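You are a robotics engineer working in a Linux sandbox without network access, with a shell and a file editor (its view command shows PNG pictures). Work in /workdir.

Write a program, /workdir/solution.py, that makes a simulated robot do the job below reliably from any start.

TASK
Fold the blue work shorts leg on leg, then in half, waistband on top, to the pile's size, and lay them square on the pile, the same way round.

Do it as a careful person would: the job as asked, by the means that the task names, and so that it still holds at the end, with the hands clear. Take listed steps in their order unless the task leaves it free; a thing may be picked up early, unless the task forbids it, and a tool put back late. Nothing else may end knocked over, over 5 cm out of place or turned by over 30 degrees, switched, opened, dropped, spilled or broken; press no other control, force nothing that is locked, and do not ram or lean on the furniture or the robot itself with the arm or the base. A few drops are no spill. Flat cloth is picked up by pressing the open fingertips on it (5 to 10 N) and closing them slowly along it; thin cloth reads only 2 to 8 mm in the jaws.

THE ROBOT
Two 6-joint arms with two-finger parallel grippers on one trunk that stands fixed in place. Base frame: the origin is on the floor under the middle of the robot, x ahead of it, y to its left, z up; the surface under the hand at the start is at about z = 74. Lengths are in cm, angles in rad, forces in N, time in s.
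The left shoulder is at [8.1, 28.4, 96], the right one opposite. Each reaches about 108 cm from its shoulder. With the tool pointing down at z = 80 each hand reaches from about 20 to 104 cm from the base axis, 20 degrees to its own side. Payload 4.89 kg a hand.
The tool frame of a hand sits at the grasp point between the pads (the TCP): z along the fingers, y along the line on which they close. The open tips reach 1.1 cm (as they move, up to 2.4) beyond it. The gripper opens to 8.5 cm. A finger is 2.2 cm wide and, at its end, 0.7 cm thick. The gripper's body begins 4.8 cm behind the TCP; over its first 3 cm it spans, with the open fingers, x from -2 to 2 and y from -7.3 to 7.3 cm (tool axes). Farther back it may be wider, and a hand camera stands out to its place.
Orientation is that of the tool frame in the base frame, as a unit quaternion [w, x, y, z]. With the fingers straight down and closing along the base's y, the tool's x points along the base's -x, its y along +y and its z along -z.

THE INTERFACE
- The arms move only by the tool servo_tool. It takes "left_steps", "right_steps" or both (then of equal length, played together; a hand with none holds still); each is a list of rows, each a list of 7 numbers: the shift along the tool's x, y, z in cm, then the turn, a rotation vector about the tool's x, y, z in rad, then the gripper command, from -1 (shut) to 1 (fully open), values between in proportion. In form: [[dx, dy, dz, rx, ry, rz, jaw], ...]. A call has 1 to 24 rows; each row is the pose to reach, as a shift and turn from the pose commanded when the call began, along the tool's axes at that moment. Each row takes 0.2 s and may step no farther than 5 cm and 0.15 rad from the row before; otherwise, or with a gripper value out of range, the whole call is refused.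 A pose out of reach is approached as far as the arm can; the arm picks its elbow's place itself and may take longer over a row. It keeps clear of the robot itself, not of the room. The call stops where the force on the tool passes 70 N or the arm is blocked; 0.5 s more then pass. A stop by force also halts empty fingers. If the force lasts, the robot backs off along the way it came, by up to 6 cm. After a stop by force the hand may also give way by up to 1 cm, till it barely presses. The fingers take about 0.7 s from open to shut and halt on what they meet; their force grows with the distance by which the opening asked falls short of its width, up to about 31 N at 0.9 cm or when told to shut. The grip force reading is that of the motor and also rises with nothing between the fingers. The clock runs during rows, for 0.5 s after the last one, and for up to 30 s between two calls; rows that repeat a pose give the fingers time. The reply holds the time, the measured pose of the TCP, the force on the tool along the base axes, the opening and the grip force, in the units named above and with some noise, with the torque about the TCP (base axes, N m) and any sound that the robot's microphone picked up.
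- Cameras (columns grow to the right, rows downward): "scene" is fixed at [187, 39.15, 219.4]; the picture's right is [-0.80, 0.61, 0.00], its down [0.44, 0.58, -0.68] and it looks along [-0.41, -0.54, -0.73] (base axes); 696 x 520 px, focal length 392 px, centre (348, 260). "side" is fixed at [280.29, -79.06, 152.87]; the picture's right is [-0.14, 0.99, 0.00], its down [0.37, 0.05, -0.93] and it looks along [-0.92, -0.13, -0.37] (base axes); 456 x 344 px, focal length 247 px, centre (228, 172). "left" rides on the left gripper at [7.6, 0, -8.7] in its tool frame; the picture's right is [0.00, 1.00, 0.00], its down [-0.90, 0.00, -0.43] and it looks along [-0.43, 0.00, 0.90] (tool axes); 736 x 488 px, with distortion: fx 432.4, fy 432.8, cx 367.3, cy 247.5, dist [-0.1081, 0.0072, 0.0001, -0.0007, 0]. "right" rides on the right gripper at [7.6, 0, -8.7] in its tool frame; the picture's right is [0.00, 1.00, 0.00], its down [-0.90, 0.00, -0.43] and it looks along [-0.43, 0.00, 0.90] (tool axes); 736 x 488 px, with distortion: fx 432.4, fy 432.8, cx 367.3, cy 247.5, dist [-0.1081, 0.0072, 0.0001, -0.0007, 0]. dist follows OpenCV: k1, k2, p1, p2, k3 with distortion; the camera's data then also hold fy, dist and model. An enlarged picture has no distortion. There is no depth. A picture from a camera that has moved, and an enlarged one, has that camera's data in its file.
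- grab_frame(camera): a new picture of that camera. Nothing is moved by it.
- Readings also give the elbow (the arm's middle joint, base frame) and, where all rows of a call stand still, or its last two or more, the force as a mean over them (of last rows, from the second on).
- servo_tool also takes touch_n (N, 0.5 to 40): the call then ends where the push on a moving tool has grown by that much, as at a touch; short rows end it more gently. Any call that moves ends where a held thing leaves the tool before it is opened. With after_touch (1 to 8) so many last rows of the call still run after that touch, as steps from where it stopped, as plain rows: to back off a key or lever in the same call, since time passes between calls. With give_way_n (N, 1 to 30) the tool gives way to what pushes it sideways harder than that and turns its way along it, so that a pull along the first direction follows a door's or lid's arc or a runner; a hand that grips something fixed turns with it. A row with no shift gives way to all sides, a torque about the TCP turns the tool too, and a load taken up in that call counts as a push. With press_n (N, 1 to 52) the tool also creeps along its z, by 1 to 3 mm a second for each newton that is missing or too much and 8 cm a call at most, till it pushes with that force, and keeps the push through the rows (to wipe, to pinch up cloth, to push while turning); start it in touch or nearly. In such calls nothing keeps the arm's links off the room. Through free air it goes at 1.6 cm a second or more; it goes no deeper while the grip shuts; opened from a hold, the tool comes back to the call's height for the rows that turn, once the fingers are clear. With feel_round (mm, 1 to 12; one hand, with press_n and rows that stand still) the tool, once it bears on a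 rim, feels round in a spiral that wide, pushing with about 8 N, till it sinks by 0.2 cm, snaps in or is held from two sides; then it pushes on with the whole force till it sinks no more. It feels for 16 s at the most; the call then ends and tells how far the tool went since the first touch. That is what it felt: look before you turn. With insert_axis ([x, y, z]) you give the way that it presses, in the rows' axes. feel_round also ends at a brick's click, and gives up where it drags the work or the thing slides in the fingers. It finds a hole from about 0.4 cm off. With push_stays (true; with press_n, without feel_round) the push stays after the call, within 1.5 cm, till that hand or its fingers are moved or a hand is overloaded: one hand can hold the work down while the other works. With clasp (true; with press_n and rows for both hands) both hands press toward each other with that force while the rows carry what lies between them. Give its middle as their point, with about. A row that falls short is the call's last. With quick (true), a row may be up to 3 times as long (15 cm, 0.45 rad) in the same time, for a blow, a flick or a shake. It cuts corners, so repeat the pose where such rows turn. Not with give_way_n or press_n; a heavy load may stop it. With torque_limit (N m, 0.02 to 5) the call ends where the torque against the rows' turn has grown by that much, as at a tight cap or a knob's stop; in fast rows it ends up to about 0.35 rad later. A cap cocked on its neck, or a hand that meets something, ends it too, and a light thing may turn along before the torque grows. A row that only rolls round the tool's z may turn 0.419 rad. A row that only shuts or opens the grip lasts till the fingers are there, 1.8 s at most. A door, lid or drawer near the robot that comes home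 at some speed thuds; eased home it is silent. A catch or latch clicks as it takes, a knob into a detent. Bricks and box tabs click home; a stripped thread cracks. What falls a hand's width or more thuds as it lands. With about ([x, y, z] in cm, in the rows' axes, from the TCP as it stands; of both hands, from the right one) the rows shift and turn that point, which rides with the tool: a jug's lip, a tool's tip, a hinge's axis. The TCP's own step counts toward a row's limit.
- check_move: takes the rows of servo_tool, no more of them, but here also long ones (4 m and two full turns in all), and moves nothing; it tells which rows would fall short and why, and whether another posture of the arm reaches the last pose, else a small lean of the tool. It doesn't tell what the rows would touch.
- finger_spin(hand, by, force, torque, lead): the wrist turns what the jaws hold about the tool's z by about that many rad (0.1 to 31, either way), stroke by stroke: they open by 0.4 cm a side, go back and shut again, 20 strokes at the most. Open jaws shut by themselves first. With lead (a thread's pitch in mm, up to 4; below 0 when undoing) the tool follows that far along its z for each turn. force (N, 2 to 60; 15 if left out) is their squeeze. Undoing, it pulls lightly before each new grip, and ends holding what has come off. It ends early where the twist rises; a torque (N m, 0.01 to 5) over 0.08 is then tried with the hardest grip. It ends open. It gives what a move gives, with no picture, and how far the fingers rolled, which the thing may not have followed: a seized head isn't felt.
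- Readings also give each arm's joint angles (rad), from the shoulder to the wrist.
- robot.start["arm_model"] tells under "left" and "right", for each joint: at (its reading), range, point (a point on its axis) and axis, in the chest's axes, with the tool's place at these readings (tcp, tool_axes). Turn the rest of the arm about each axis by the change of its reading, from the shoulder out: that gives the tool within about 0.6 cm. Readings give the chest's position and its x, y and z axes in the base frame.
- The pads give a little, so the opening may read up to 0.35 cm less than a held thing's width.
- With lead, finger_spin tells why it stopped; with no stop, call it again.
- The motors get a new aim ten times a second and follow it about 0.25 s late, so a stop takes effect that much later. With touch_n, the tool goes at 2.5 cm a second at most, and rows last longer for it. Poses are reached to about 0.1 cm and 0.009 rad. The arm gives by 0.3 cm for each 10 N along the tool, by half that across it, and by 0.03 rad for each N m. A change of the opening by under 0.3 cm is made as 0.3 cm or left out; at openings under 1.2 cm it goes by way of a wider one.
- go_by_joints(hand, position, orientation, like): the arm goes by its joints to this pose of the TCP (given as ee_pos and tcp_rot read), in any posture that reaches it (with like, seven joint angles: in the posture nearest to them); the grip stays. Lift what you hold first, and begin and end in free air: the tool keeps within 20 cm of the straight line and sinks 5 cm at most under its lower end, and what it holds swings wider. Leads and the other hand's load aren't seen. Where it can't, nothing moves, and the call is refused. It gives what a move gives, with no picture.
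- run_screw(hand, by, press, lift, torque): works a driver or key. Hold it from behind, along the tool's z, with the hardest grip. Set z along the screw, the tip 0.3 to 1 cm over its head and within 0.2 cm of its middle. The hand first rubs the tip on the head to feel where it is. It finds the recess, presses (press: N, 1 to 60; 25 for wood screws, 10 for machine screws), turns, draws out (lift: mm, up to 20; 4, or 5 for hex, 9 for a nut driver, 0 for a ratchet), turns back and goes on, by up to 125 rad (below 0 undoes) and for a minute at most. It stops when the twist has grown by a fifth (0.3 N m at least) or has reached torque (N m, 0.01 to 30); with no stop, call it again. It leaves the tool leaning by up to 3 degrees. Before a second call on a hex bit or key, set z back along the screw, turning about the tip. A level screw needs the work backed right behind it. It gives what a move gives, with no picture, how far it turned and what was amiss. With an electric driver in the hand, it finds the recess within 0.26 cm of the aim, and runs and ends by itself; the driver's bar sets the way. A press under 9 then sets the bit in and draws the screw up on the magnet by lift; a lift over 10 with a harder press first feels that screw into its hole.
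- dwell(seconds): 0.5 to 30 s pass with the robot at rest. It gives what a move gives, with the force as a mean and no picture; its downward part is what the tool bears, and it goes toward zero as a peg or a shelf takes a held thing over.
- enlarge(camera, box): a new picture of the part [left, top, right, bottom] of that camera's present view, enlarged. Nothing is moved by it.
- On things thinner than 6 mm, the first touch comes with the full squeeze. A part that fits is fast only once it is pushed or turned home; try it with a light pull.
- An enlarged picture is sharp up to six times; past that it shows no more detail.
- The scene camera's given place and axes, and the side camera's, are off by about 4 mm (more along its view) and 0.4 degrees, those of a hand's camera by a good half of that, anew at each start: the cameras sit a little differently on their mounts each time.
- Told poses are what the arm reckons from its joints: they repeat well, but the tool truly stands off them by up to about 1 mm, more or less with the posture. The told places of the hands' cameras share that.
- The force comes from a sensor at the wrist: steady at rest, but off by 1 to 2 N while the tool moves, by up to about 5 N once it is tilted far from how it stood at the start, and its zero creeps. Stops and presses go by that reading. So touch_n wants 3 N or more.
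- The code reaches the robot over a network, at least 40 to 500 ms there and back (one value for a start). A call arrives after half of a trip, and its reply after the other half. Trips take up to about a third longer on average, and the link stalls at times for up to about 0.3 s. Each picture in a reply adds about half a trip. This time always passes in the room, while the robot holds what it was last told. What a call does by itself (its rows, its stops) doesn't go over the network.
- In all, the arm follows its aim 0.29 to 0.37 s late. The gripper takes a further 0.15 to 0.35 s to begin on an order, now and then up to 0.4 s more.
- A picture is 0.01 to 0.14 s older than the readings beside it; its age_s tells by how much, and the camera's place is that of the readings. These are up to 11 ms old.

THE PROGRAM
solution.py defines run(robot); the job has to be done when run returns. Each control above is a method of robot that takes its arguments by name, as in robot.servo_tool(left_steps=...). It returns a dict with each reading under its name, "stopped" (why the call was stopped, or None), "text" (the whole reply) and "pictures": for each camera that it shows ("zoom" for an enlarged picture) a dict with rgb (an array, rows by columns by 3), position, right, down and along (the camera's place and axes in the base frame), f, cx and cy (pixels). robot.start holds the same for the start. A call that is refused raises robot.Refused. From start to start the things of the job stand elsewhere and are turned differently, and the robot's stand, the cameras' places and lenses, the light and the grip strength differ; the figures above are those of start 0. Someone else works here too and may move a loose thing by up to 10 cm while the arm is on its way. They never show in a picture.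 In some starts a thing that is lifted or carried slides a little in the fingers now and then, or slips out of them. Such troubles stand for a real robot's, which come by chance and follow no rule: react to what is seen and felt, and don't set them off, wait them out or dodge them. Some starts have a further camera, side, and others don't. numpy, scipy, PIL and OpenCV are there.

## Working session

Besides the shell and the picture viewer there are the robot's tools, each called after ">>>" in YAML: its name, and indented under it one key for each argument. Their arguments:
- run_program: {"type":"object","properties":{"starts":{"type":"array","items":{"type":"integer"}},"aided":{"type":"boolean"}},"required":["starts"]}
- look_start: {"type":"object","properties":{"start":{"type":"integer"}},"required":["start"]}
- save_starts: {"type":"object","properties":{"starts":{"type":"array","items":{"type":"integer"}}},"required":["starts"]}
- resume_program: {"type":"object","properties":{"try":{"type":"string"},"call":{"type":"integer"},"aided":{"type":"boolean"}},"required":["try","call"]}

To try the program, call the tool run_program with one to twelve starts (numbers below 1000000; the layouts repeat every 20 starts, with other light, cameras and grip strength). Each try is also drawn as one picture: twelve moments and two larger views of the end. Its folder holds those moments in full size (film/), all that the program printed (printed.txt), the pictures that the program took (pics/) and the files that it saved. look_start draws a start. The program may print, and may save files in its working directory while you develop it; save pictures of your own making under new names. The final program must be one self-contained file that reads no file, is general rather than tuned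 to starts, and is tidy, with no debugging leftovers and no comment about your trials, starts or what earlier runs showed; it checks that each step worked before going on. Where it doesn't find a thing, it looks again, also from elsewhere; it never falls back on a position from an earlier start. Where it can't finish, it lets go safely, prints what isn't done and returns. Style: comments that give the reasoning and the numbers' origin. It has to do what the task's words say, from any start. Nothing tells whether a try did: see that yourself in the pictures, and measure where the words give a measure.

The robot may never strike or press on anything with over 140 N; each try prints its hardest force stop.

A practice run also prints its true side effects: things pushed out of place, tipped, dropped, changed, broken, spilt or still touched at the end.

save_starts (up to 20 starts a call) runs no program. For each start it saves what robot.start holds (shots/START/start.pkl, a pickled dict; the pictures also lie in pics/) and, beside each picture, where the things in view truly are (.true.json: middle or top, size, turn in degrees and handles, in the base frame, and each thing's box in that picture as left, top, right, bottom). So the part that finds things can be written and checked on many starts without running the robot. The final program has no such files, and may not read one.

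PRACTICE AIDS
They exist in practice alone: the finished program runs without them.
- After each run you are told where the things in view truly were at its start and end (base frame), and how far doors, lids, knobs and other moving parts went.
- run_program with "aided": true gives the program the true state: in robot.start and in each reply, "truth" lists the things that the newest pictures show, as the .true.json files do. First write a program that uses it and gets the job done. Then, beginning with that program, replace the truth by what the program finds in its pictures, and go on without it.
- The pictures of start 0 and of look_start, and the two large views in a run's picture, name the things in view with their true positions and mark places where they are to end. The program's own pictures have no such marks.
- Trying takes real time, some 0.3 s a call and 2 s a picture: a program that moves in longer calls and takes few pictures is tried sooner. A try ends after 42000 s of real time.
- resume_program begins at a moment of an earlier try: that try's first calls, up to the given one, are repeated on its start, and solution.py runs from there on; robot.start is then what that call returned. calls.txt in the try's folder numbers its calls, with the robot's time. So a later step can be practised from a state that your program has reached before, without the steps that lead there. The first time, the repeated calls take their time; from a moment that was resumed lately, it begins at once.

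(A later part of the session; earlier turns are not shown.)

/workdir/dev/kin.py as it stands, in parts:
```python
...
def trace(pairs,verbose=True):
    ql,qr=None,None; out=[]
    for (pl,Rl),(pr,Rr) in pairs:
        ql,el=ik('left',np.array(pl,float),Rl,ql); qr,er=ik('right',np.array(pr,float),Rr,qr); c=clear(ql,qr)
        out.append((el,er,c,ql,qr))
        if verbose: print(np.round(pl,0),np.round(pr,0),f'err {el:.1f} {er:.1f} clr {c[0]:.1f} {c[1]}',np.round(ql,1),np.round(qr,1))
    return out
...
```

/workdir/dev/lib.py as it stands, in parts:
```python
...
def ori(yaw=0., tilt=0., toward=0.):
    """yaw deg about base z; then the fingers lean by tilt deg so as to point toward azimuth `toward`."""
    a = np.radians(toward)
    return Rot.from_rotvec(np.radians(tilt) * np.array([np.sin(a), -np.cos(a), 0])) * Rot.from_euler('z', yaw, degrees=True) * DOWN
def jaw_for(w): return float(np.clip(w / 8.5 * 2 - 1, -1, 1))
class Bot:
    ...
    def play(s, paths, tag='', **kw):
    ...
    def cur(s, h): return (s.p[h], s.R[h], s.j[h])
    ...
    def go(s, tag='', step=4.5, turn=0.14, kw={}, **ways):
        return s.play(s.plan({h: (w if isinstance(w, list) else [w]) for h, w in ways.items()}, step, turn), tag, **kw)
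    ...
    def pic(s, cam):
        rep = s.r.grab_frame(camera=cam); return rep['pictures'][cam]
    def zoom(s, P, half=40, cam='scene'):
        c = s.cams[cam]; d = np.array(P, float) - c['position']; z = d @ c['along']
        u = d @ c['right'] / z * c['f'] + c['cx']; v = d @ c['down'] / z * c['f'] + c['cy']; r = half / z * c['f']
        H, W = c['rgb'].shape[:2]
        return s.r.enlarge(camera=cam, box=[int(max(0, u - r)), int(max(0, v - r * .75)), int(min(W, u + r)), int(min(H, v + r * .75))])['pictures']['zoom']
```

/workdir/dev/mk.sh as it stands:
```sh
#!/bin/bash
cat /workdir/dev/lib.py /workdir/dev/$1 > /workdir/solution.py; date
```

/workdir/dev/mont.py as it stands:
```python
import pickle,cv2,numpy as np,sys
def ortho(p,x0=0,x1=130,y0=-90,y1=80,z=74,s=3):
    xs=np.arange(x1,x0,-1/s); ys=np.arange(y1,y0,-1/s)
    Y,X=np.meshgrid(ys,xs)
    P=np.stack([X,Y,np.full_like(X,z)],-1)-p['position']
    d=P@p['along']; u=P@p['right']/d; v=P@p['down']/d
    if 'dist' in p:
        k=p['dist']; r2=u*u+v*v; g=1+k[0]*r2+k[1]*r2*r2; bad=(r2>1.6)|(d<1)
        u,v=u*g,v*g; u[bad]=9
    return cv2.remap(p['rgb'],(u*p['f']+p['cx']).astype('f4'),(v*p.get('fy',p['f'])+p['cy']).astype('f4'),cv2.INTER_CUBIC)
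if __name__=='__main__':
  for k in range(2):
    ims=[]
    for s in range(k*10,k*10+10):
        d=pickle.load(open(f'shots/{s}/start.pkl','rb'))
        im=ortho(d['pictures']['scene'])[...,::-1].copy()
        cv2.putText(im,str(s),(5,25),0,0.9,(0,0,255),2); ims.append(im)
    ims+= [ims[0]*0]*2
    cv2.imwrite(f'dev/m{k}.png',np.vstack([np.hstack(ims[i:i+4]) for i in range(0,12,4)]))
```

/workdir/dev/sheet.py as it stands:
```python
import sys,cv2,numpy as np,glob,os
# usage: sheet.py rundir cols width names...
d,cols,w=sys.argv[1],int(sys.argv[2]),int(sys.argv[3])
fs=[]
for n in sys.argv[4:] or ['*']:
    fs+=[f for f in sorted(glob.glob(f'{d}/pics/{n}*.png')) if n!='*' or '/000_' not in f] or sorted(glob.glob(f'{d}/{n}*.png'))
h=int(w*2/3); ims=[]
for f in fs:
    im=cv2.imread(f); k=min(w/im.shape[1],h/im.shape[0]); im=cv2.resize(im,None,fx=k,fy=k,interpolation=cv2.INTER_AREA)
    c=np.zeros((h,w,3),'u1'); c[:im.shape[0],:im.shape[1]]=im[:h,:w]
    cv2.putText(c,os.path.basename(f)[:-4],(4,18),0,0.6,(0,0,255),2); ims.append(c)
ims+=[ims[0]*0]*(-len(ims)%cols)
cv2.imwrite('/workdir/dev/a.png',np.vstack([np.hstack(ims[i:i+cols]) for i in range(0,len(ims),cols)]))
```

```bash
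cd /workdir; cat >> dev/lib.py <<'E'
def ry(d): return Rot.from_euler('y',d,degrees=True)
def rx(d): return Rot.from_euler('x',d,degrees=True)
def rz(d): return Rot.from_euler('z',d,degrees=True)
def tip(w): return float(np.interp(w,[0,2,4,6,8.5],[2.4,2.37,2.2,1.85,1.1]))
def truth(b,tag='',cam='scene'):
    rep=b.r.grab_frame(camera=cam); t=rep['truth']; t=t['things'] if isinstance(t,dict) else t
    for o in t:
        if 'blue work' in o['name']:
            print('TRUTH',tag,{k:v for k,v in o.items() if k not in('box','name','corners')},flush=True); return o
E
cat > dev/e3.py <<'E'
def run(robot):
    b = Bot(robot); b.cams = robot.start['pictures']
    hx,y0=25,0; W=5.; j=jaw_for(W); Z=74.
    Rl,Rr=ori(0,15,0),ori(0,15,180)
    def tcp(tipp,R,w): return np.array(tipp,float)-R.apply([0,0,tip(w)])+[0,0,1.1*abs(R.apply([1,0,0])[2])]
    gl=np.array([hx+45.5,y0+19.6-.6-W/2,Z+.5]); gr=np.array([hx+3,y0+31.5-.6-W/2,Z+.5])
    pl,pr=tcp(gl,Rl,W),tcp(gr,Rr,W)
    b.go('pre', left=[(pl+[0,0,14],Rl,j),(pl+[0,0,4],),(pl+[0,0,1],)], right=[([hx+10,y0,86],Rr,j),(pr+[0,-6,4],),(pr+[0,0,1],)])
    b.play({h:[b.cur(h)]*4 for h in('left','right')},'press',press_n=7)
    b.pic('left'); b.pic('right')
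    ws=np.linspace(W,.5,10)[1:]
    b.play({h:[(b.p[h]+[0,-(W-w)/2,0],b.R[h],jaw_for(w) if w>1.2 else -1) for w in ws]+[(b.p[h]+[0,-(W-.5)/2,0],b.R[h],-1)]*2 for h in('left','right')},'pinch',press_n=7)
    b.pic('left'); b.pic('right'); truth(b,'pinched')
    P={'left':[],'right':[]}
    for h,R,e,lead in(('left',Rl,25,1),('right',Rr,35,1.5)):
        p=b.p[h].copy(); d=p[1]-y0
        for a in np.linspace(0,np.pi,25)[1:]:
            s=a/np.pi
            P[h].append((np.array([p[0],y0+d*np.cos(a),p[2]+.65*d*abs(np.sin(a))**1.3+2*s]),rx(e*min(1,s*lead))*R,-1))
    b.play({h:P[h][:12] for h in P},'flip1'); b.zoom([48,0,80],50)
    b.play({h:P[h][12:] for h in P},'flip2'); b.zoom([48,0,80],50); b.pic('left'); b.pic('right'); truth(b,'flipped')
    j=jaw_for(4.5)
    b.play({h:[(b.p[h],b.R[h],j)]*2+[(b.p[h]+np.array([0,-1,.8])*k,b.R[h],j) for k in(1,2,3,4.5,6,8)] for h in P},'release')
    truth(b,'released'); b.zoom([48,-5,80],50)
    b.go('look', left=([60,20,110],ori(),1), right=([42,-20,112],ori(0,15,180),1))
    b.pic('right'); b.pic('left'); b.zoom([48,-12,76],40); truth(b,'end')
E
dev/mk.sh e3.py
```

```text
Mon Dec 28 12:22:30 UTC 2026
```

>>> run_program:
  starts: [1]
  aided: true

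```text
start 1: the program ran to its end; ended at 24 s after 23 calls; force stops 0; side effects: none; picture: runs/004_start1/film.png
truly, at the start (base frame, cm): blue work shorts middle [48.8, 0.0, 74.3], its own corners (two of the hem, then the upper outer ends) [[25.0, 31.7, 74.7], [25.0, -31.7, 74.7], [73.0, -19.8, 74.7], [72.9, 19.5, 75.1]], the middle of its top edge [73.0, 0.0, 74.2], 100% lying open; folded beige shorts middle [38.6, -53.0, 76.4], turned -89.0 degrees; folded black shorts middle [37.8, -53.2, 74.8], turned -91.0 degrees; orange packet middle [94.5, 2.5, 75.2], turned -176.0 degrees
truly, at the end (base frame, cm): blue work shorts middle [49.4, -13.0, 74.6], its own corners (two of the hem, then the upper outer ends) [[25.4, -24.2, 76.8], [25.3, -31.3, 74.4], [73.4, -19.8, 74.5], [72.2, -12.6, 77.3]], the middle of its top edge [73.7, -0.7, 74.7], 52% lying open
truly, parts that move: spares box right front ear turns from 90 (shut) to 0 (open) degrees: -0 at the start, -0 to -0 on the way, -0 at the end; spares box inner wall turns from 90 (shut) to 0 (open) degrees: 0 at the start, 0 to 0 on the way, 0 at the end; spares box wall top turns from 90 (shut) to 0 (open) degrees: -0 at the start, -0 to -0 on the way, -0 at the end; spares box front wall turns from 90 (shut) to 0 (open) degrees: -0 at the start, -0 to -0 on the way, -0 at the end; spares box right side turns from 90 (shut) to 0 (open) degrees: 0 at the start, 0 to 0 on the way, 0 at the end; spares box left front ear turns from 90 (shut) to 0 (open) degrees: -0 at the start, -0 to -0 on the way, -0 at the end; spares box right back ear turns from 90 (shut) to 0 (open) degrees: 0 at the start, 0 to 0 on the way, 0 at the end; spares box back wall turns from 90 (shut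) to 0 (open) degrees: -0 at the start, -0 to -0 on the way, -0 at the end
.0] w=5.04 g=0.1 | r p=[28.47, 28.36, 77.76] F=[-0.8, -0.2, 0.7] w=5.04 g=0.1
[press] t=5.9 wall=612 stop=None | l p=[70.3, 16.45, 76.68] F=[-1.4, 1.1, -0.4] w=5.04 g=0.5 | r p=[28.3, 28.41, 76.78] F=[0.0, -0.3, 1.2] w=5.04 g=0.1
[pinch] t=9.1 wall=692 stop=None | l p=[70.32, 14.3, 76.89] F=[-2.0, 3.4, 7.2] w=0.69 g=8.3 | r p=[28.3, 26.21, 76.74] F=[0.7, 2.0, 6.7] w=0.43 g=5.6
TRUTH pinched {'centre': [49.1, -0.1, 74.3], 'top_z': 76.9, 'own_corners': [[25.6, 27.9, 74.9], [25.4, -31.6, 74.4], [73.3, -19.4, 74.5], [72.9, 15.5, 74.7]], 'lies_open': 0.97, 'neck': [73.2, 0.4, 74.2]}
[flip1] t=12.7 wall=783 stop=None | l p=[70.27, -0.02, 86.84] F=[-0.6, 1.9, -1.3] w=0.64 g=6.0 | r p=[28.24, -0.05, 94.48] F=[0.5, -0.2, 0.6] w=0.24 g=39.0
[flip2] t=15.9 wall=873 stop=None | l p=[70.21, -14.4, 78.72] F=[-1.5, 0.1, -0.7] w=0.64 g=5.8 | r p=[28.17, -26.26, 78.52] F=[2.2, -0.1, 1.1] w=0.24 g=39.0
TRUTH flipped {'centre': [49.4, -13.0, 74.8], 'top_z': 78.8, 'own_corners': [[25.8, -23.2, 77.0], [25.3, -31.3, 74.4], [73.4, -19.8, 74.5], [72.6, -12.3, 76.9]], 'lies_open': 0.51, 'neck': [73.7, -0.8, 74.7]}
  off left [-0.11  2.5  -2.19] time: 19.2
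left_ee_pos: [70.21, -19.8, 83.1]
left_tcp_rot: [0.126, 0.029, 0.969, 0.212]
left_wrist_force: [0.1, 0.1, -1.3]
left_torque: [0.05, -0.03, -0.03]
left_gripper_width: 4.52
left_finger_force: 0.1
left_joint angles: [0.744, 1.443, 0.0, 0.028, 1.377, 2.059, 0.707]
left_elbow: [36.61, 12.9, 10
  off right [-0.11  1.95 -1.83] time: 19.2
left_ee_pos: [70.21, -19.8, 83.1]
left_tcp_rot: [0.126, 0.029, 0.969, 0.212]
left_wrist_force: [0.1, 0.1, -1.3]
left_torque: [0.05, -0.03, -0.03]
left_gripper_width: 4.52
left_finger_force: 0.1
left_joint angles: [0.744, 1.443, 0.0, 0.028, 1.377, 2.059, 0.707]
left_elbow: [36.61, 12.9, 10
[release] t=19.2 wall=941 stop=None | l p=[70.21, -19.8, 83.1] F=[0.1, 0.1, -1.3] w=4.52 g=0.1 | r p=[28.19, -32.26, 83.31] F=[0.3, -0.3, 0.7] w=4.52 g=0.1
TRUTH released {'centre': [49.4, -13.0, 74.6], 'top_z': 77.3, 'own_corners': [[25.4, -24.2, 76.8], [25.3, -31.3, 74.4], [73.4, -19.8, 74.5], [72.2, -12.6, 77.3]], 'lies_open': 0.52, 'neck': [73.7, -0.7, 74.7]}
[look] t=23.6 wall=953 stop=None | l p=[59.98, 19.93, 110.01] F=[0.1, 0.3, -1.0] w=8.53 g=0.2 | r p=[41.97, -20.05, 111.99] F=[-0.7, -0.5, 0.8] w=8.53 g=0.1
TRUTH end {'centre': [49.4, -13.0, 74.6], 'top_z': 77.3, 'own_corners': [[25.4, -24.2, 76.8], [25.3, -31.3, 74.4], [73.4, -19.8, 74.5], [72.2, -12.6, 77.3]], 'lies_open': 0.52, 'neck': [73.7, -0.7, 74.7]}
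```

```bash
cd /workdir; python3 dev/sheet.py runs/004_start1 4 500; cat runs/004_start1/calls.txt | tr '\n' ';'
```

```text
1 4.3 s servo_tool;2 5.9 s servo_tool;3 6.0 s grab_frame;4 6.1 s grab_frame;5 9.1 s servo_tool;6 9.2 s grab_frame;7 9.3 s grab_frame;8 9.4 s grab_frame;9 12.7 s servo_tool;10 12.7 s enlarge;11 15.9 s servo_tool;12 16.0 s enlarge;13 16.1 s grab_frame;14 16.3 s grab_frame;15 16.4 s grab_frame;16 19.2 s servo_tool;17 19.3 s grab_frame;18 19.4 s enlarge;19 23.6 s servo_tool;20 23.6 s grab_frame;21 23.8 s grab_frame;22 23.9 s enlarge;23 24.0 s grab_frame;
```

View /workdir/dev/a.png

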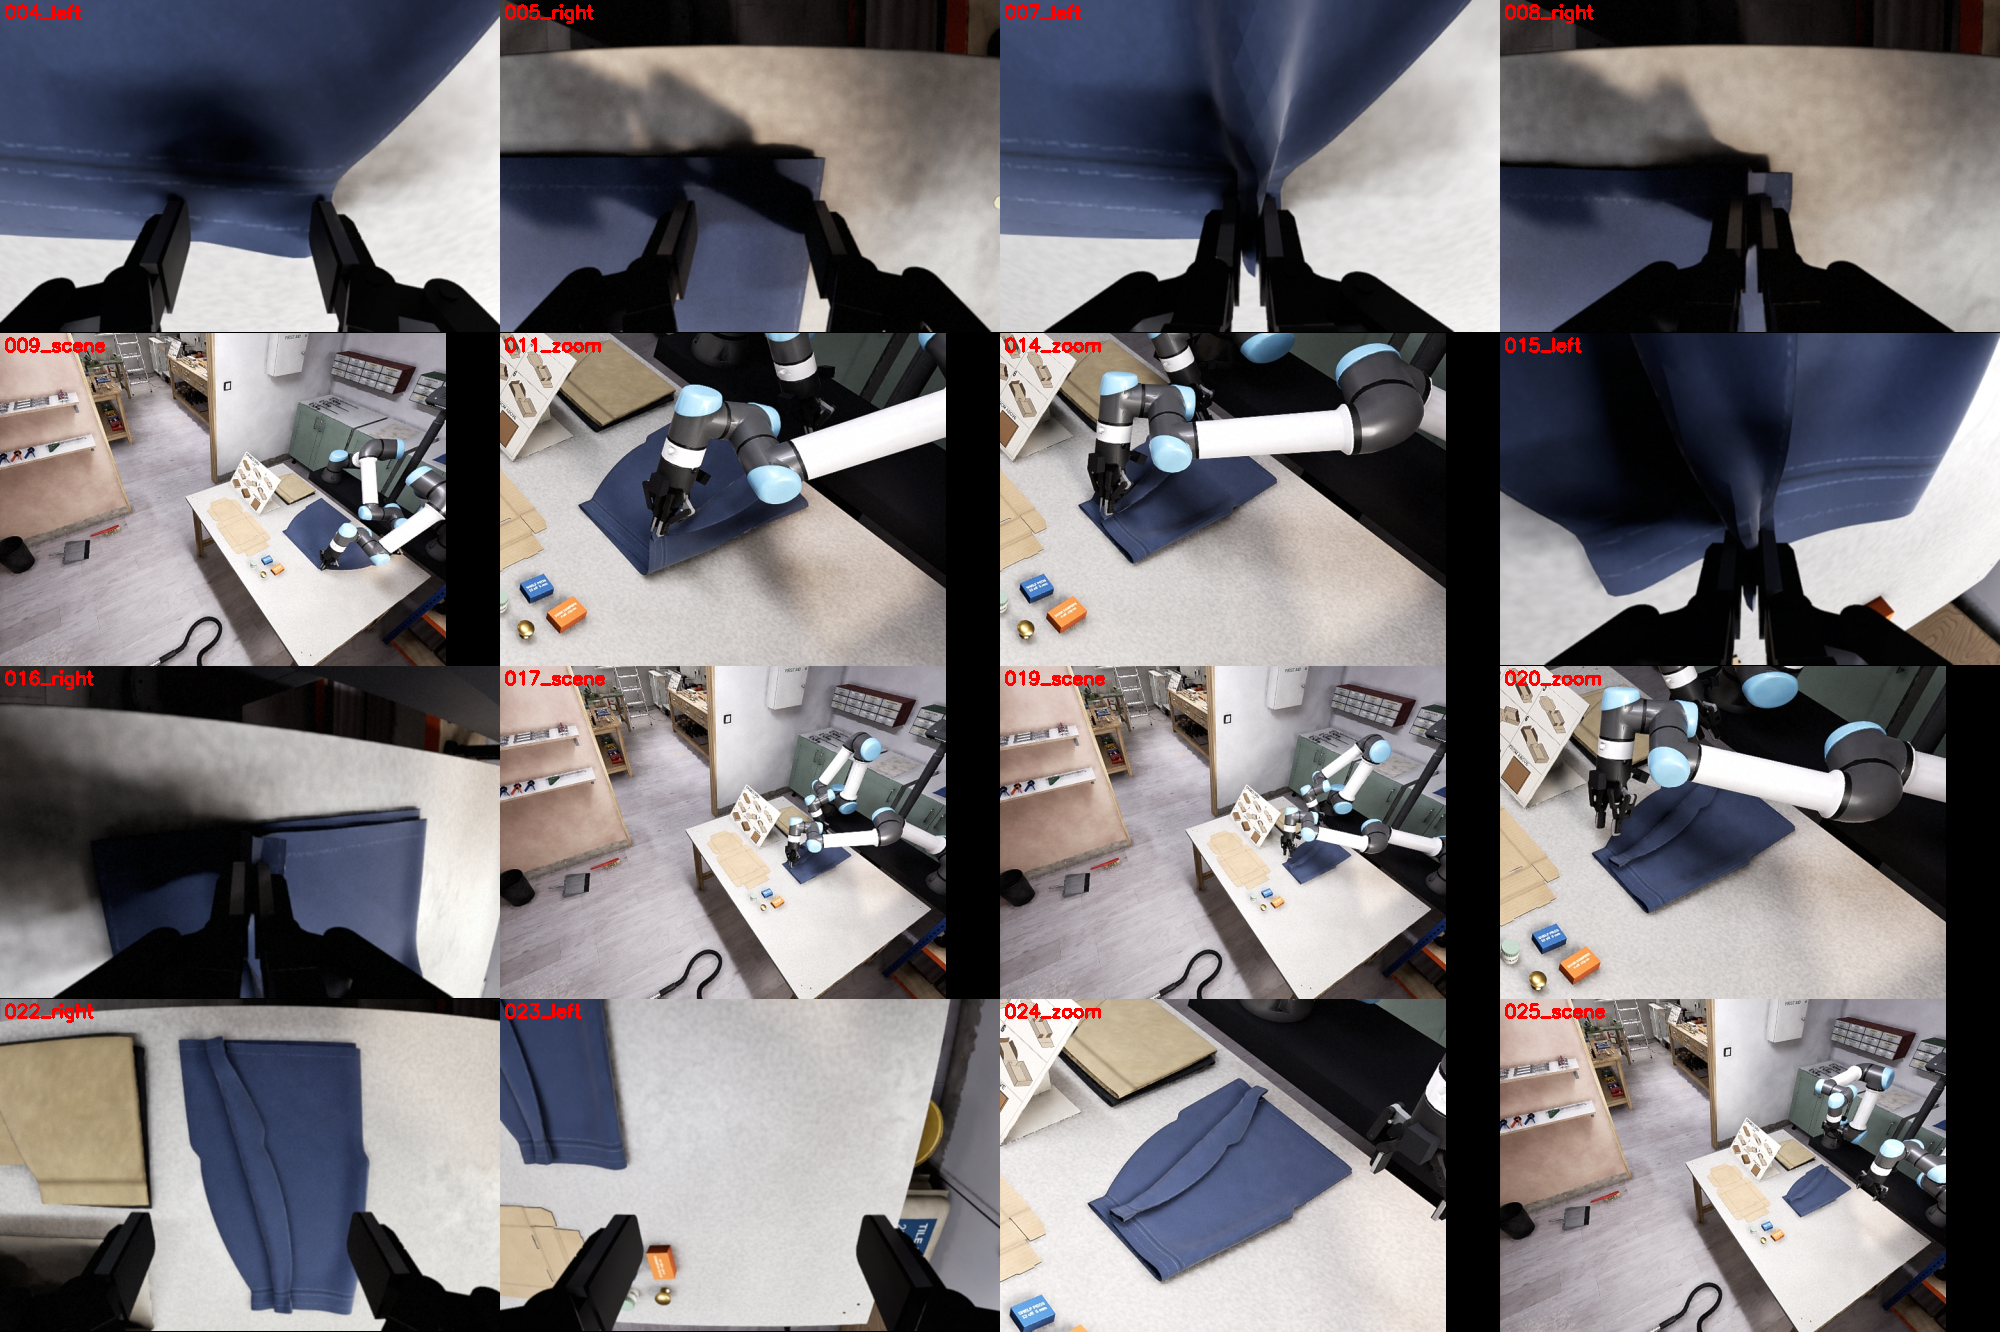

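```bash
cd /workdir; cat > dev/o.py <<'E'
import json,cv2,numpy as np,sys
from mont import ortho
def load(f):
    p={k:(np.array(v) if isinstance(v,list) else v) for k,v in json.load(open(f+'.json')).items()}
    p['rgb']=cv2.imread(f+'.png')[...,::-1].copy(); return p
def grid(im,x1,y1,s,step=5):
    im=im[...,::-1].copy(); H,W=im.shape[:2]
    for x in range(int(x1//step*step),int(x1-H/s),-step):
        r=int(round((x1-x)*s)); im[r:r+1,::3]=(0,255,255); cv2.putText(im,str(x),(0,r),0,.4,(0,0,255),1)
    for y in range(int(y1//step*step),int(y1-W/s),-step):
        c=int(round((y1-y)*s)); im[::3,c:c+1]=(0,255,255); cv2.putText(im,str(y),(c,10),0,.4,(0,0,255),1)
    return im
if __name__=='__main__':
    x0,x1,y0,y1,s=map(float,sys.argv[1:6]); ims=[]
    for a in sys.argv[6:]:
        f,z=a.split(':'); ims.append(grid(ortho(load(f),x0,x1,y0,y1,float(z),s),x1,y1,s))
    cv2.imwrite('/workdir/dev/a.png',np.hstack(ims))
E
python3 dev/o.py 18 78 -38 8 13 runs/004_start1/pics/022_right:74.5 runs/004_start1/pics/024_zoom:74.5; python3 dev/o.py 18 78 -38 8 13 runs/004_start1/pics/022_right:74.5 runs/004_start1/pics/024_zoom:74.5; cp dev/a.png dev/b.png;  python3 dev/o.py 26 66 -66 -24 14 runs/002_start0/pics/002_right:77.2 runs/002_start0/pics/006_right:77.2; python3 -c "
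import cv2,numpy as np
a=cv2.imread('dev/a.png');b=cv2.imread('dev/b.png');w=min(a.shape[1],b.shape[1]);cv2.imwrite('dev/a.png',np.vstack([b[:,:w],a[:,:w]]))"
```

```text
(no output)
```

View /workdir/dev/a.png

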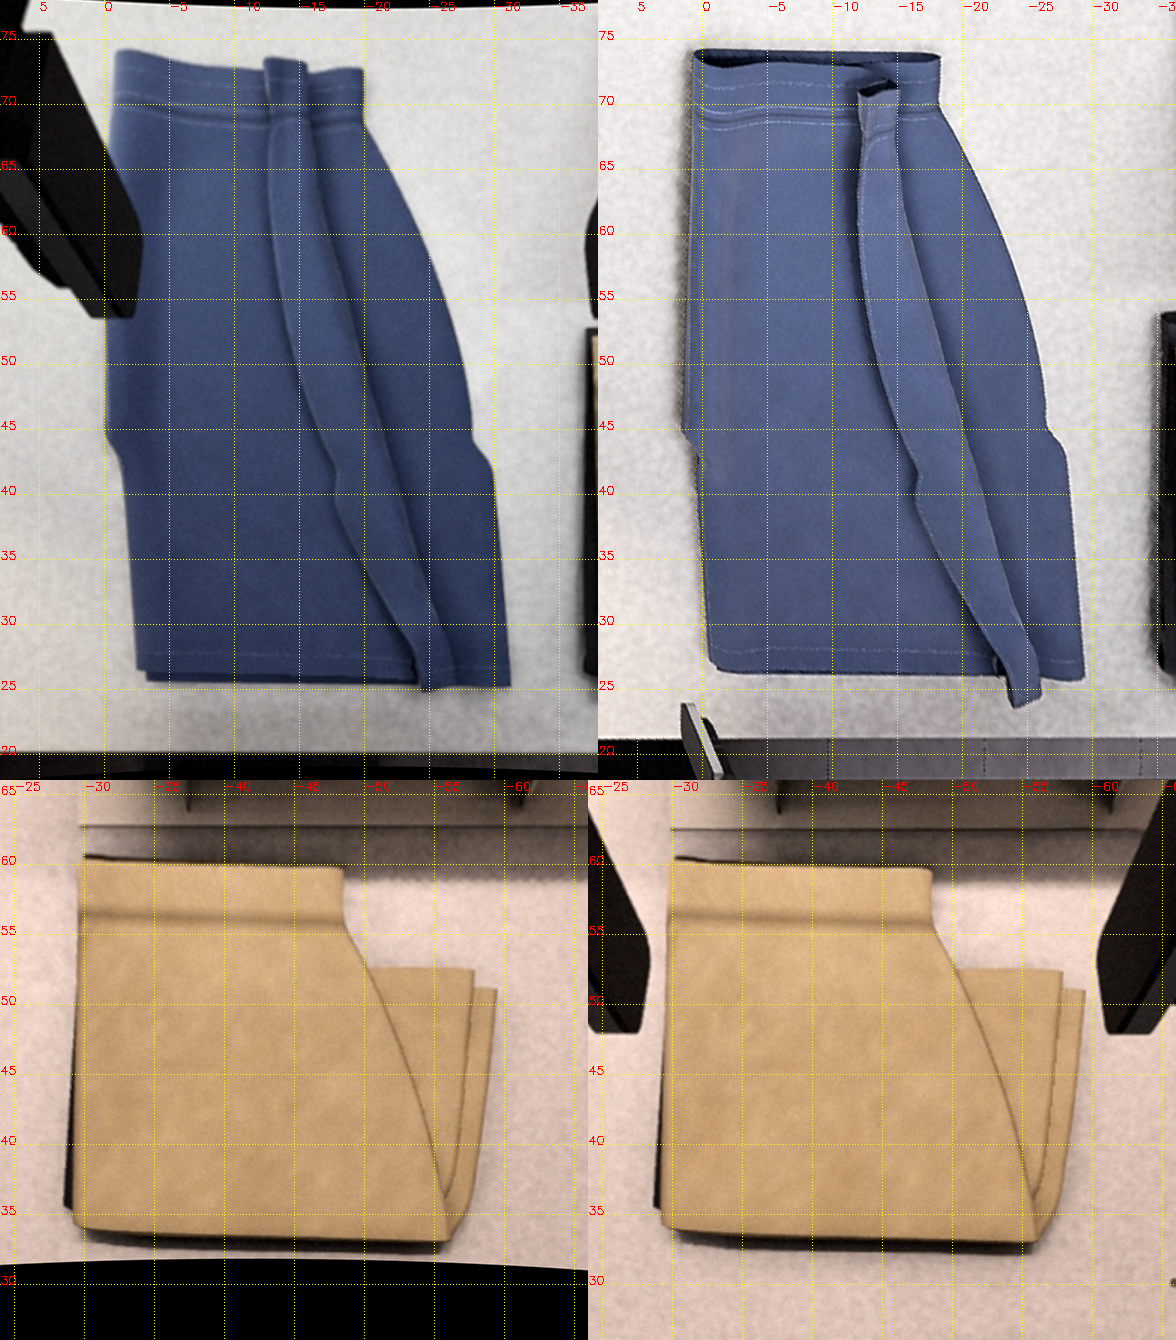

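```bash
cd /workdir/dev; cat > k5.py <<'E'
from kin import *
import json
L=set()
for s in range(20):
    o=[o for o in json.load(open(f'/workdir/shots/{s}/pics/000_scene.true.json'))['things'] if 'blue work' in o['name']][0]
    c=np.array(o['own_corners']); m=(c[0]+c[1])/2; n=np.array(o['neck'])
    L.add((round(m[0],1),round(m[1],1),round(np.degrees(np.arctan2(n[1]-m[1],n[0]-m[0])))))
L=sorted(L)
def path(hx,y0,yaw,lh,lw,rh,rw,k,ur=7,ul=39):
    Z=rz(yaw); out=[]
    for a in np.linspace(0,np.pi,9):
        s=a/np.pi; z=np.sin(a)**1.3*k; Y=rz(-14*np.cos(a))
        pl=Z.apply([ul,20.5*np.cos(a),0])+[hx,y0,77+z*20.5]; pr=Z.apply([ur,28.5*np.cos(a),0])+[hx,y0,77+z*28.5]
        out.append(((pl,Z*rx(rw*np.sin(a))*Y*ori(0,lw,0)),(pr,Z*rx(np.interp(s,[0,.25,.6,1],[0,rh,rh,0]))*Y*ori(0,lh,180))))
    return out
if __name__=='__main__':
  print(L)
  for par in [(0,0,0,0,.65),(0,0,35,0,.65),(10,0,35,0,.65),(10,10,35,0,.65),(15,0,35,0,.65),(10,0,35,20,.65),(10,0,45,0,.65),(10,0,35,-20,.65),(5,0,45,0,.55)]:
    r=[]
    for l in L:
        o=trace(path(*l,*par),False); c=min(x[2] for x in o); e=max(max(x[0],x[1]) for x in o)
        r.append(f"{c[0]:.0f}{c[1][:3]}{'!' if e>.1 else ''}")
    print(par,' '.join(r))
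E
python3 k5.py
```

```text
[(np.float64(22.8), np.float64(7.5), -2), (np.float64(25.0), np.float64(0.0), 0), (np.float64(25.5), np.float64(3.9), 5), (np.float64(25.6), np.float64(3.2), 0), (np.float64(27.8), np.float64(3.4), 1), (np.float64(28.0), np.float64(15.2), 4), (np.float64(28.1), np.float64(6.4), -4), (np.float64(28.6), np.float64(10.4), 5), (np.float64(30.0), np.float64(5.0), 0), (np.float64(30.4), np.float64(16.1), 0), (np.float64(33.4), np.float64(15.8), 0), (np.float64(37.8), np.float64(4.0), 0)]
(0, 0, 0, 0, 0.65) 4Lup 4Rw2 4Lup 6Lup 6Lup 2Lup 4Lfo 3Lup 5Lfo 2Lfo 1Lfo! 4Lfo
(0, 0, 35, 0, 0.65) 5Lup 4Rw2 5Lup 6Rw2 7Lup 4Lup 6Lw2 4Lup 7Lfo 5Lfo 7Lfo! 5Lfo
(10, 0, 35, 0, 0.65) 4Lw2 6Lw2 7Lw2 6Lw2 6Lfo 4Lfo 4Lfo 5Lfo 5Lfo 3Lfo! 6Lw2! 3Lfo
(10, 10, 35, 0, 0.65) 2Lw2 4Lw2 4Lw2 4Lfo 4Lfo 1Lfo 2Lfo 2Lfo 3Lfo 1Lfo! 3Lw2! 2Lfo
(15, 0, 35, 0, 0.65) 3Lw2 6Lw2 6Lw2 5Lw2 5Lfo 3Lfo 3Lfo 4Lfo 4Lfo 3Lw2! 5Lw2! 3Lfo
(10, 0, 35, 20, 0.65) 4Lw2 6Lw2 7Lw2 6Lw2 6Lfo 4Lfo 4Lfo 5Lfo 5Lfo 3Lfo! 5Lfo! 3Lfo!
(10, 0, 45, 0, 0.65) 4Lw2 6Lw2 7Lw2 6Lw2 6Lfo 4Lfo 4Lfo 5Lfo 5Lfo 3Lfo! 6Lw2! 3Lfo
(10, 0, 35, -20, 0.65) 4Lw2 6Lw2 7Lw2 6Lw2 6Lfo 4Lfo 4Lfo 5Lfo 5Lfo 3Lfo! 6Lw2! 3Lfo
(5, 0, 45, 0, 0.55) 4Lw2 6Rw2 6Lup 6Lw2 7Lw2 5Lfo 5Lfo 6Lup 6Lfo 4Lfo 6Lw2! 4Lfo
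```

```bash
cd /workdir; cat > dev/e4.py <<'E'
H=('left','right')
def run(robot):
    b = Bot(robot); b.cams = robot.start['pictures']
    o=truth(b,'start'); c=np.array(o['own_corners']); m=(c[0]+c[1])/2; n=np.array(o['neck'])
    F=rz(np.degrees(np.arctan2(n[1]-m[1],n[0]-m[0]))); O=np.array([m[0],m[1],74.])
    W=3.4; j=jaw_for(W)
    edge={'left':np.array([39,22.7,0]),'right':np.array([7,30.85,0])}
    nrm=rz(14).apply([0,1,0]); R0=F*rz(14)*ori()
    g={h:edge[h]+nrm*(.3-W/2) for h in H}
    p={h:O+F.apply(g[h])+[0,0,tip(W)+.4] for h in H}
    b.go('pre', left=[(p['left']+[0,0,14],R0,j),(p['left']+[0,0,4],),(p['left']+[0,0,.3],)], right=[(p['right']+[0,-25,10],R0,j),(p['right']+[0,-6,4],),(p['right']+[0,0,.3],)])
    b.play({h:[b.cur(h)]*6 for h in H},'press',press_n=7)
    b.pic('left'); b.pic('right')
    ws=np.linspace(W,.4,8)[1:]; N=F.apply(nrm)
    b.play({h:[(b.p[h]-N*(W-w)/2,b.R[h],jaw_for(w) if w>1.2 else -1) for w in ws]+[(b.p[h]-N*(W-.4)/2,b.R[h],-1)]*3 for h in H},'pinch',press_n=7)
    b.pic('left'); b.pic('right'); truth(b,'pinched')
    P={'left':[],'right':[]}
    for h in H:
        q=F.inv().apply(b.p[h]-O); d=q[1]
        for a in np.linspace(0,np.pi,25)[1:]:
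            s=a/np.pi; roll=np.interp(s,[0,.25,.7,1],[0,35,35,0]) if h=='right' else np.interp(s,[0,.4,.7,1],[0,20,20,0])
            P[h].append((O+F.apply([q[0],d*np.cos(a),q[2]+.65*d*abs(np.sin(a))**1.3+1.*s]),F*rx(roll)*rz(14*np.cos(a))*ori(),-1))
    b.play({h:P[h][:12] for h in P},'flip1'); b.zoom(O+[24,0,6],50)
    b.play({h:P[h][12:] for h in P},'flip2'); b.zoom(O+[24,-10,4],40); b.pic('left'); b.pic('right'); truth(b,'flipped')
    j=jaw_for(2.5); N=F.apply(rz(-14).apply([0,-1,0]))
    b.play({h:[(b.p[h],b.R[h],j)]*2+[(b.p[h]+N*k+[0,0,z],b.R[h],j) for k,z in((1,0),(2,0),(3,0),(4,0),(5,0),(5.5,1.5),(5.5,4))] for h in P},'release')
    truth(b,'released'); b.zoom(O+[24,-10,4],40)
    b.go('look', left=([60,25,110],ori(),1), right=(O+[17,-15,38],ori(0,15,180),1))
    b.pic('right'); b.zoom(O+[24,-12,2],40); truth(b,'end')
E
sed -i 's/rz(-14\*np.cos(a))/rz(14*np.cos(a))/' dev/k5.py; dev/mk.sh e4.py
```

```text
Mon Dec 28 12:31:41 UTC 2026
```

>>> run_program:
  starts: [7]
  aided: true

```text
start 7: the program ran to its end; ended at 25 s after 23 calls; force stops 0; side effects: none; picture: runs/005_start7/film.png
truly, at the start (base frame, cm): blue work shorts middle [53.8, 5.0, 74.3], its own corners (two of the hem, then the upper outer ends) [[30.0, 36.7, 74.7], [30.0, -26.7, 74.7], [78.0, -14.8, 74.7], [77.9, 24.5, 75.1]], the middle of its top edge [78.0, 5.0, 74.2], 100% lying open; folded beige shorts middle [46.8, -45.7, 76.4], turned -91.0 degrees; folded black shorts middle [46.0, -45.8, 74.8], turned -93.0 degrees
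truly, at the end (base frame, cm): blue work shorts middle [53.9, -9.6, 74.5], its own corners (two of the hem, then the upper outer ends) [[30.7, -26.4, 76.2], [30.1, -26.7, 74.2], [78.0, -14.8, 74.3], [76.5, -16.6, 74.8]], the middle of its top edge [77.9, 2.6, 76.3], 50% lying open
truly, parts that move: spares box right front ear turns from 90 (shut) to 0 (open) degrees: -0 at the start, -0 to -0 on the way, -0 at the end; spares box inner wall turns from 90 (shut) to 0 (open) degrees: 0 at the start, 0 to 0 on the way, 0 at the end; spares box wall top turns from 90 (shut) to 0 (open) degrees: -0 at the start, -0 to -0 on the way, -0 at the end; spares box front wall turns from 90 (shut) to 0 (open) degrees: -0 at the start, -0 to -0 on the way, -0 at the end; spares box right side turns from 90 (shut) to 0 (open) degrees: 0 at the start, 0 to 0 on the way, 0 at the end; spares box right back ear turns from 90 (shut) to 0 (open) degrees: 0 at the start, 0 to 0 on the way, 0 at the end; spares box back wall turns from 90 (shut) to 0 (open) degrees: -0 at the start, -0 to -0 on the way, -0 at the end; spares box right lid wing turns from 90 (shut) to 0 (open) degrees: 0 at the start, 0 to 0 on the way, 0 at the end
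TRUTH start {'centre': [53.8, 5.0, 74.3], 'top_z': 75.8, 'own_corners': [[30.0, 36.7, 74.7], [30.0, -26.7, 74.7], [78.0, -14.8, 74.7], [77.9, 24.5, 75.1]], 'lies_open': 1.0, 'neck': [78.0, 5.0, 74.2]}
[pre] t=4.8 wall=1178 stop=None | l p=[69.4, 26.35, 76.96] F=[0.2, -0.1, 0.1] w=3.41 g=0.0 | r p=[37.43, 34.48, 77.04] F=[-0.5, -0.2, 0.1] w=3.35 g=0.0
[press] t=6.7 wall=1212 stop=None | l p=[69.38, 26.34, 76.52] F=[-0.6, 0.2, 6.7] w=3.41 g=0.3 | r p=[37.38, 34.55, 76.52] F=[-0.9, -0.9, 7.8] w=3.41 g=1.4
[pinch] t=9.6 wall=1275 stop=None | l p=[69.73, 24.96, 76.67] F=[-2.7, 2.9, 7.6] w=0.75 g=23.0 | r p=[37.85, 33.11, 76.69] F=[0.8, 1.5, 7.0] w=0.6 g=19.4
TRUTH pinched {'centre': [53.9, 5.1, 74.3], 'top_z': 75.7, 'own_corners': [[32.2, 36.8, 74.2], [30.1, -26.7, 74.5], [78.0, -14.7, 74.5], [77.7, 24.7, 74.9]], 'lies_open': 0.99, 'neck': [78.0, 5.1, 74.2]}
[flip1] t=13.9 wall=1367 stop=None | l p=[69.74, 4.98, 89.82] F=[-0.3, 1.0, -0.1] w=0.72 g=21.4 | r p=[37.7, 5.11, 95.34] F=[-0.6, 0.8, -3.8] w=0.56 g=18.3
[flip2] t=17.1 wall=1444 stop=None | l p=[69.6, -15.09, 77.33] F=[-2.3, -0.2, 0.4] w=0.68 g=21.0 | r p=[37.75, -23.21, 77.9] F=[2.9, 1.6, 0.5] w=0.52 g=18.2
TRUTH flipped {'centre': [54.1, -9.1, 74.6], 'top_z': 77.5, 'own_corners': [[35.4, -17.7, 76.2], [30.1, -26.7, 74.4], [78.0, -14.8, 74.4], [77.5, -14.5, 75.8]], 'lies_open': 0.5, 'neck': [78.0, 4.4, 75.5]}
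[release] t=20.5 wall=1580 stop=None | l p=[68.39, -20.32, 81.32] F=[-0.2, 0.1, -0.3] w=2.48 g=0.1 | r p=[36.33, -28.47, 81.8] F=[-0.3, 0.2, -0.4] w=2.52 g=0.0
TRUTH released {'centre': [53.9, -9.6, 74.5], 'top_z': 76.6, 'own_corners': [[30.7, -26.4, 76.2], [30.1, -26.7, 74.2], [78.0, -14.8, 74.3], [76.5, -16.6, 74.8]], 'lies_open': 0.5, 'neck': [77.9, 2.6, 76.3]}
[look] t=24.9 wall=1599 stop=None | l p=[59.99, 24.99, 109.63] F=[0.1, -0.4, 0.0] w=8.48 g=0.1 | r p=[46.83, -9.84, 111.99] F=[1.0, -0.2, -0.9] w=8.52 g=0.0
TRUTH end {'centre': [53.9, -9.6, 74.5], 'top_z': 76.6, 'own_corners': [[30.7, -26.4, 76.2], [30.1, -26.7, 74.2], [78.0, -14.8, 74.3], [76.5, -16.6, 74.8]], 'lies_open': 0.5, 'neck': [77.9, 2.6, 76.3]}
```

```bash
cd /workdir; rm runs/005_start7/pics/*scene.png; python3 dev/sheet.py runs/005_start7 4 500
```

```text
(no output)
```

View /workdir/dev/a.png

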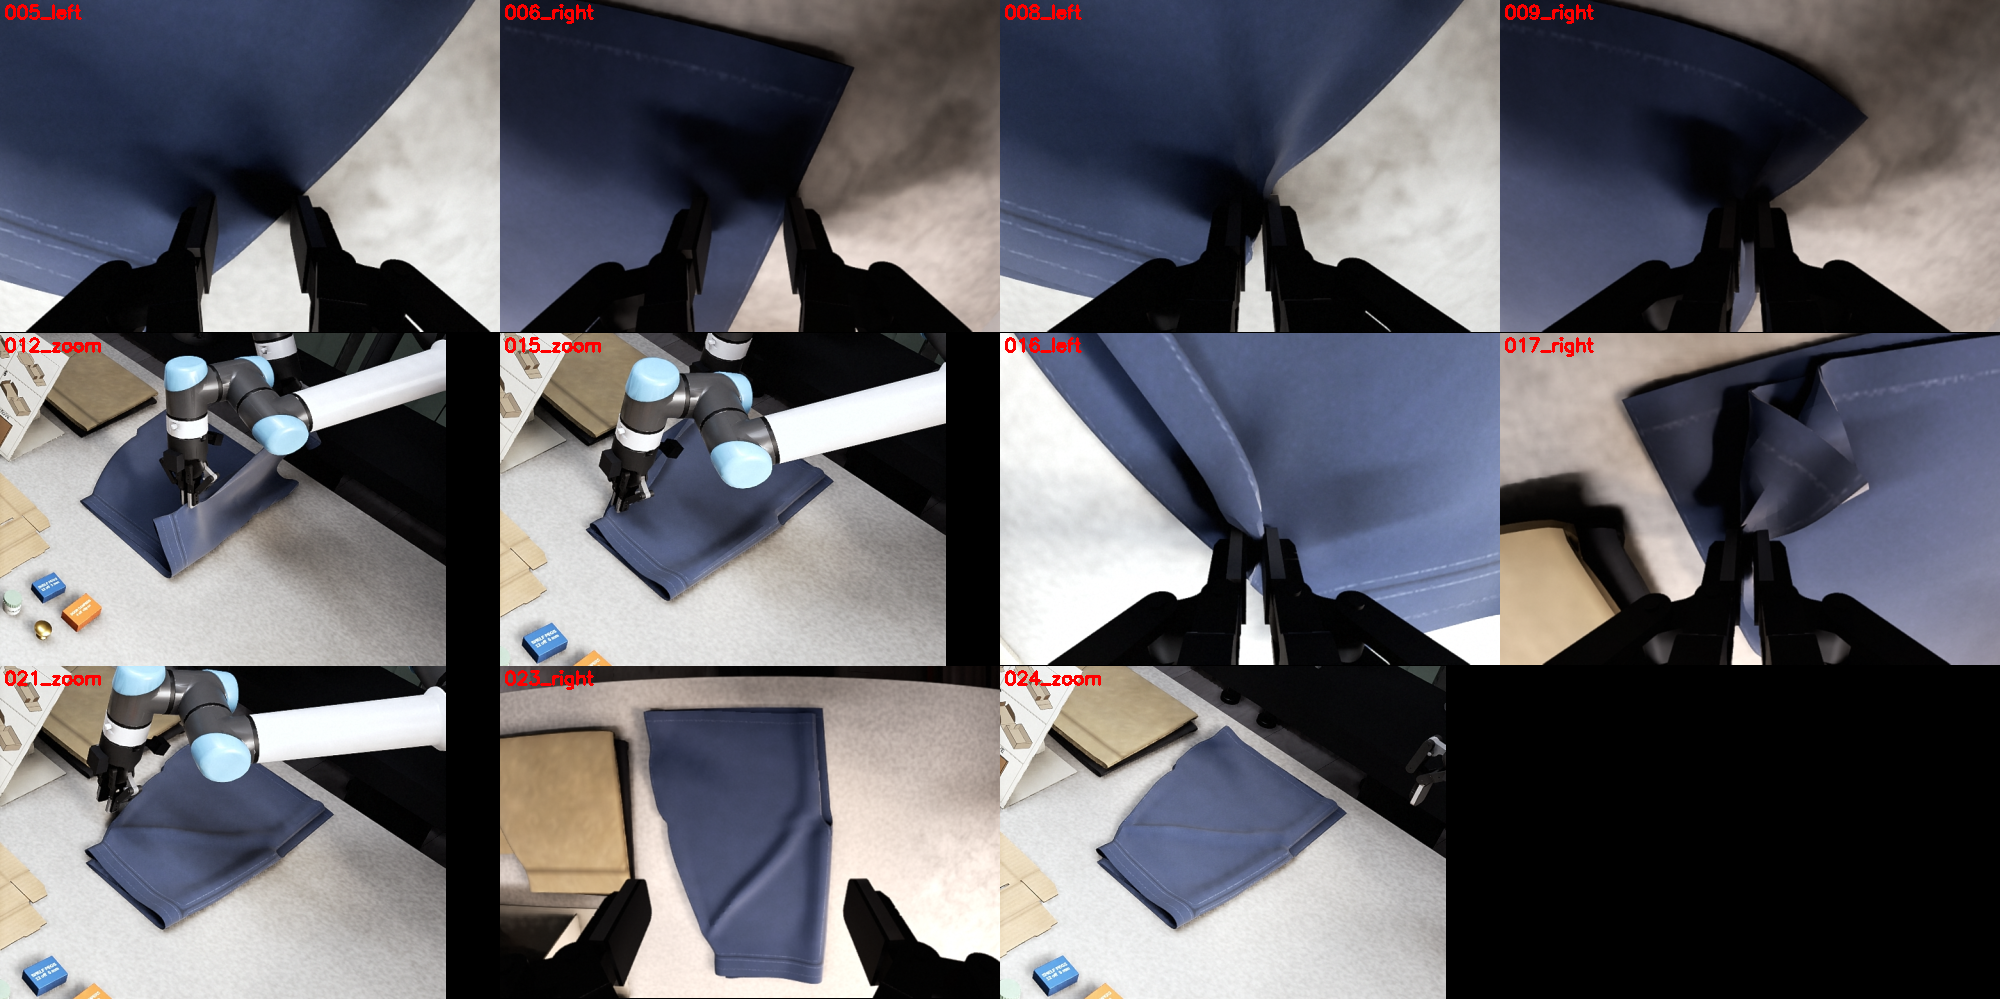

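```bash
cd /workdir; python3 dev/o.py 25 83 -33 12 13 runs/005_start7/pics/023_right:74.7 runs/005_start7/pics/024_zoom:74.7; cp dev/a.png dev/b.png; python3 dev/sheet.py runs/005_start7 2 590 012 015; python3 -c "
import cv2,numpy as np
a=cv2.imread('dev/a.png');b=cv2.imread('dev/b.png');w=min(a.shape[1],b.shape[1]);cv2.imwrite('dev/a.png',np.vstack([b[:,:w],a[:,:w]]))"
```

```text
(no output)
```

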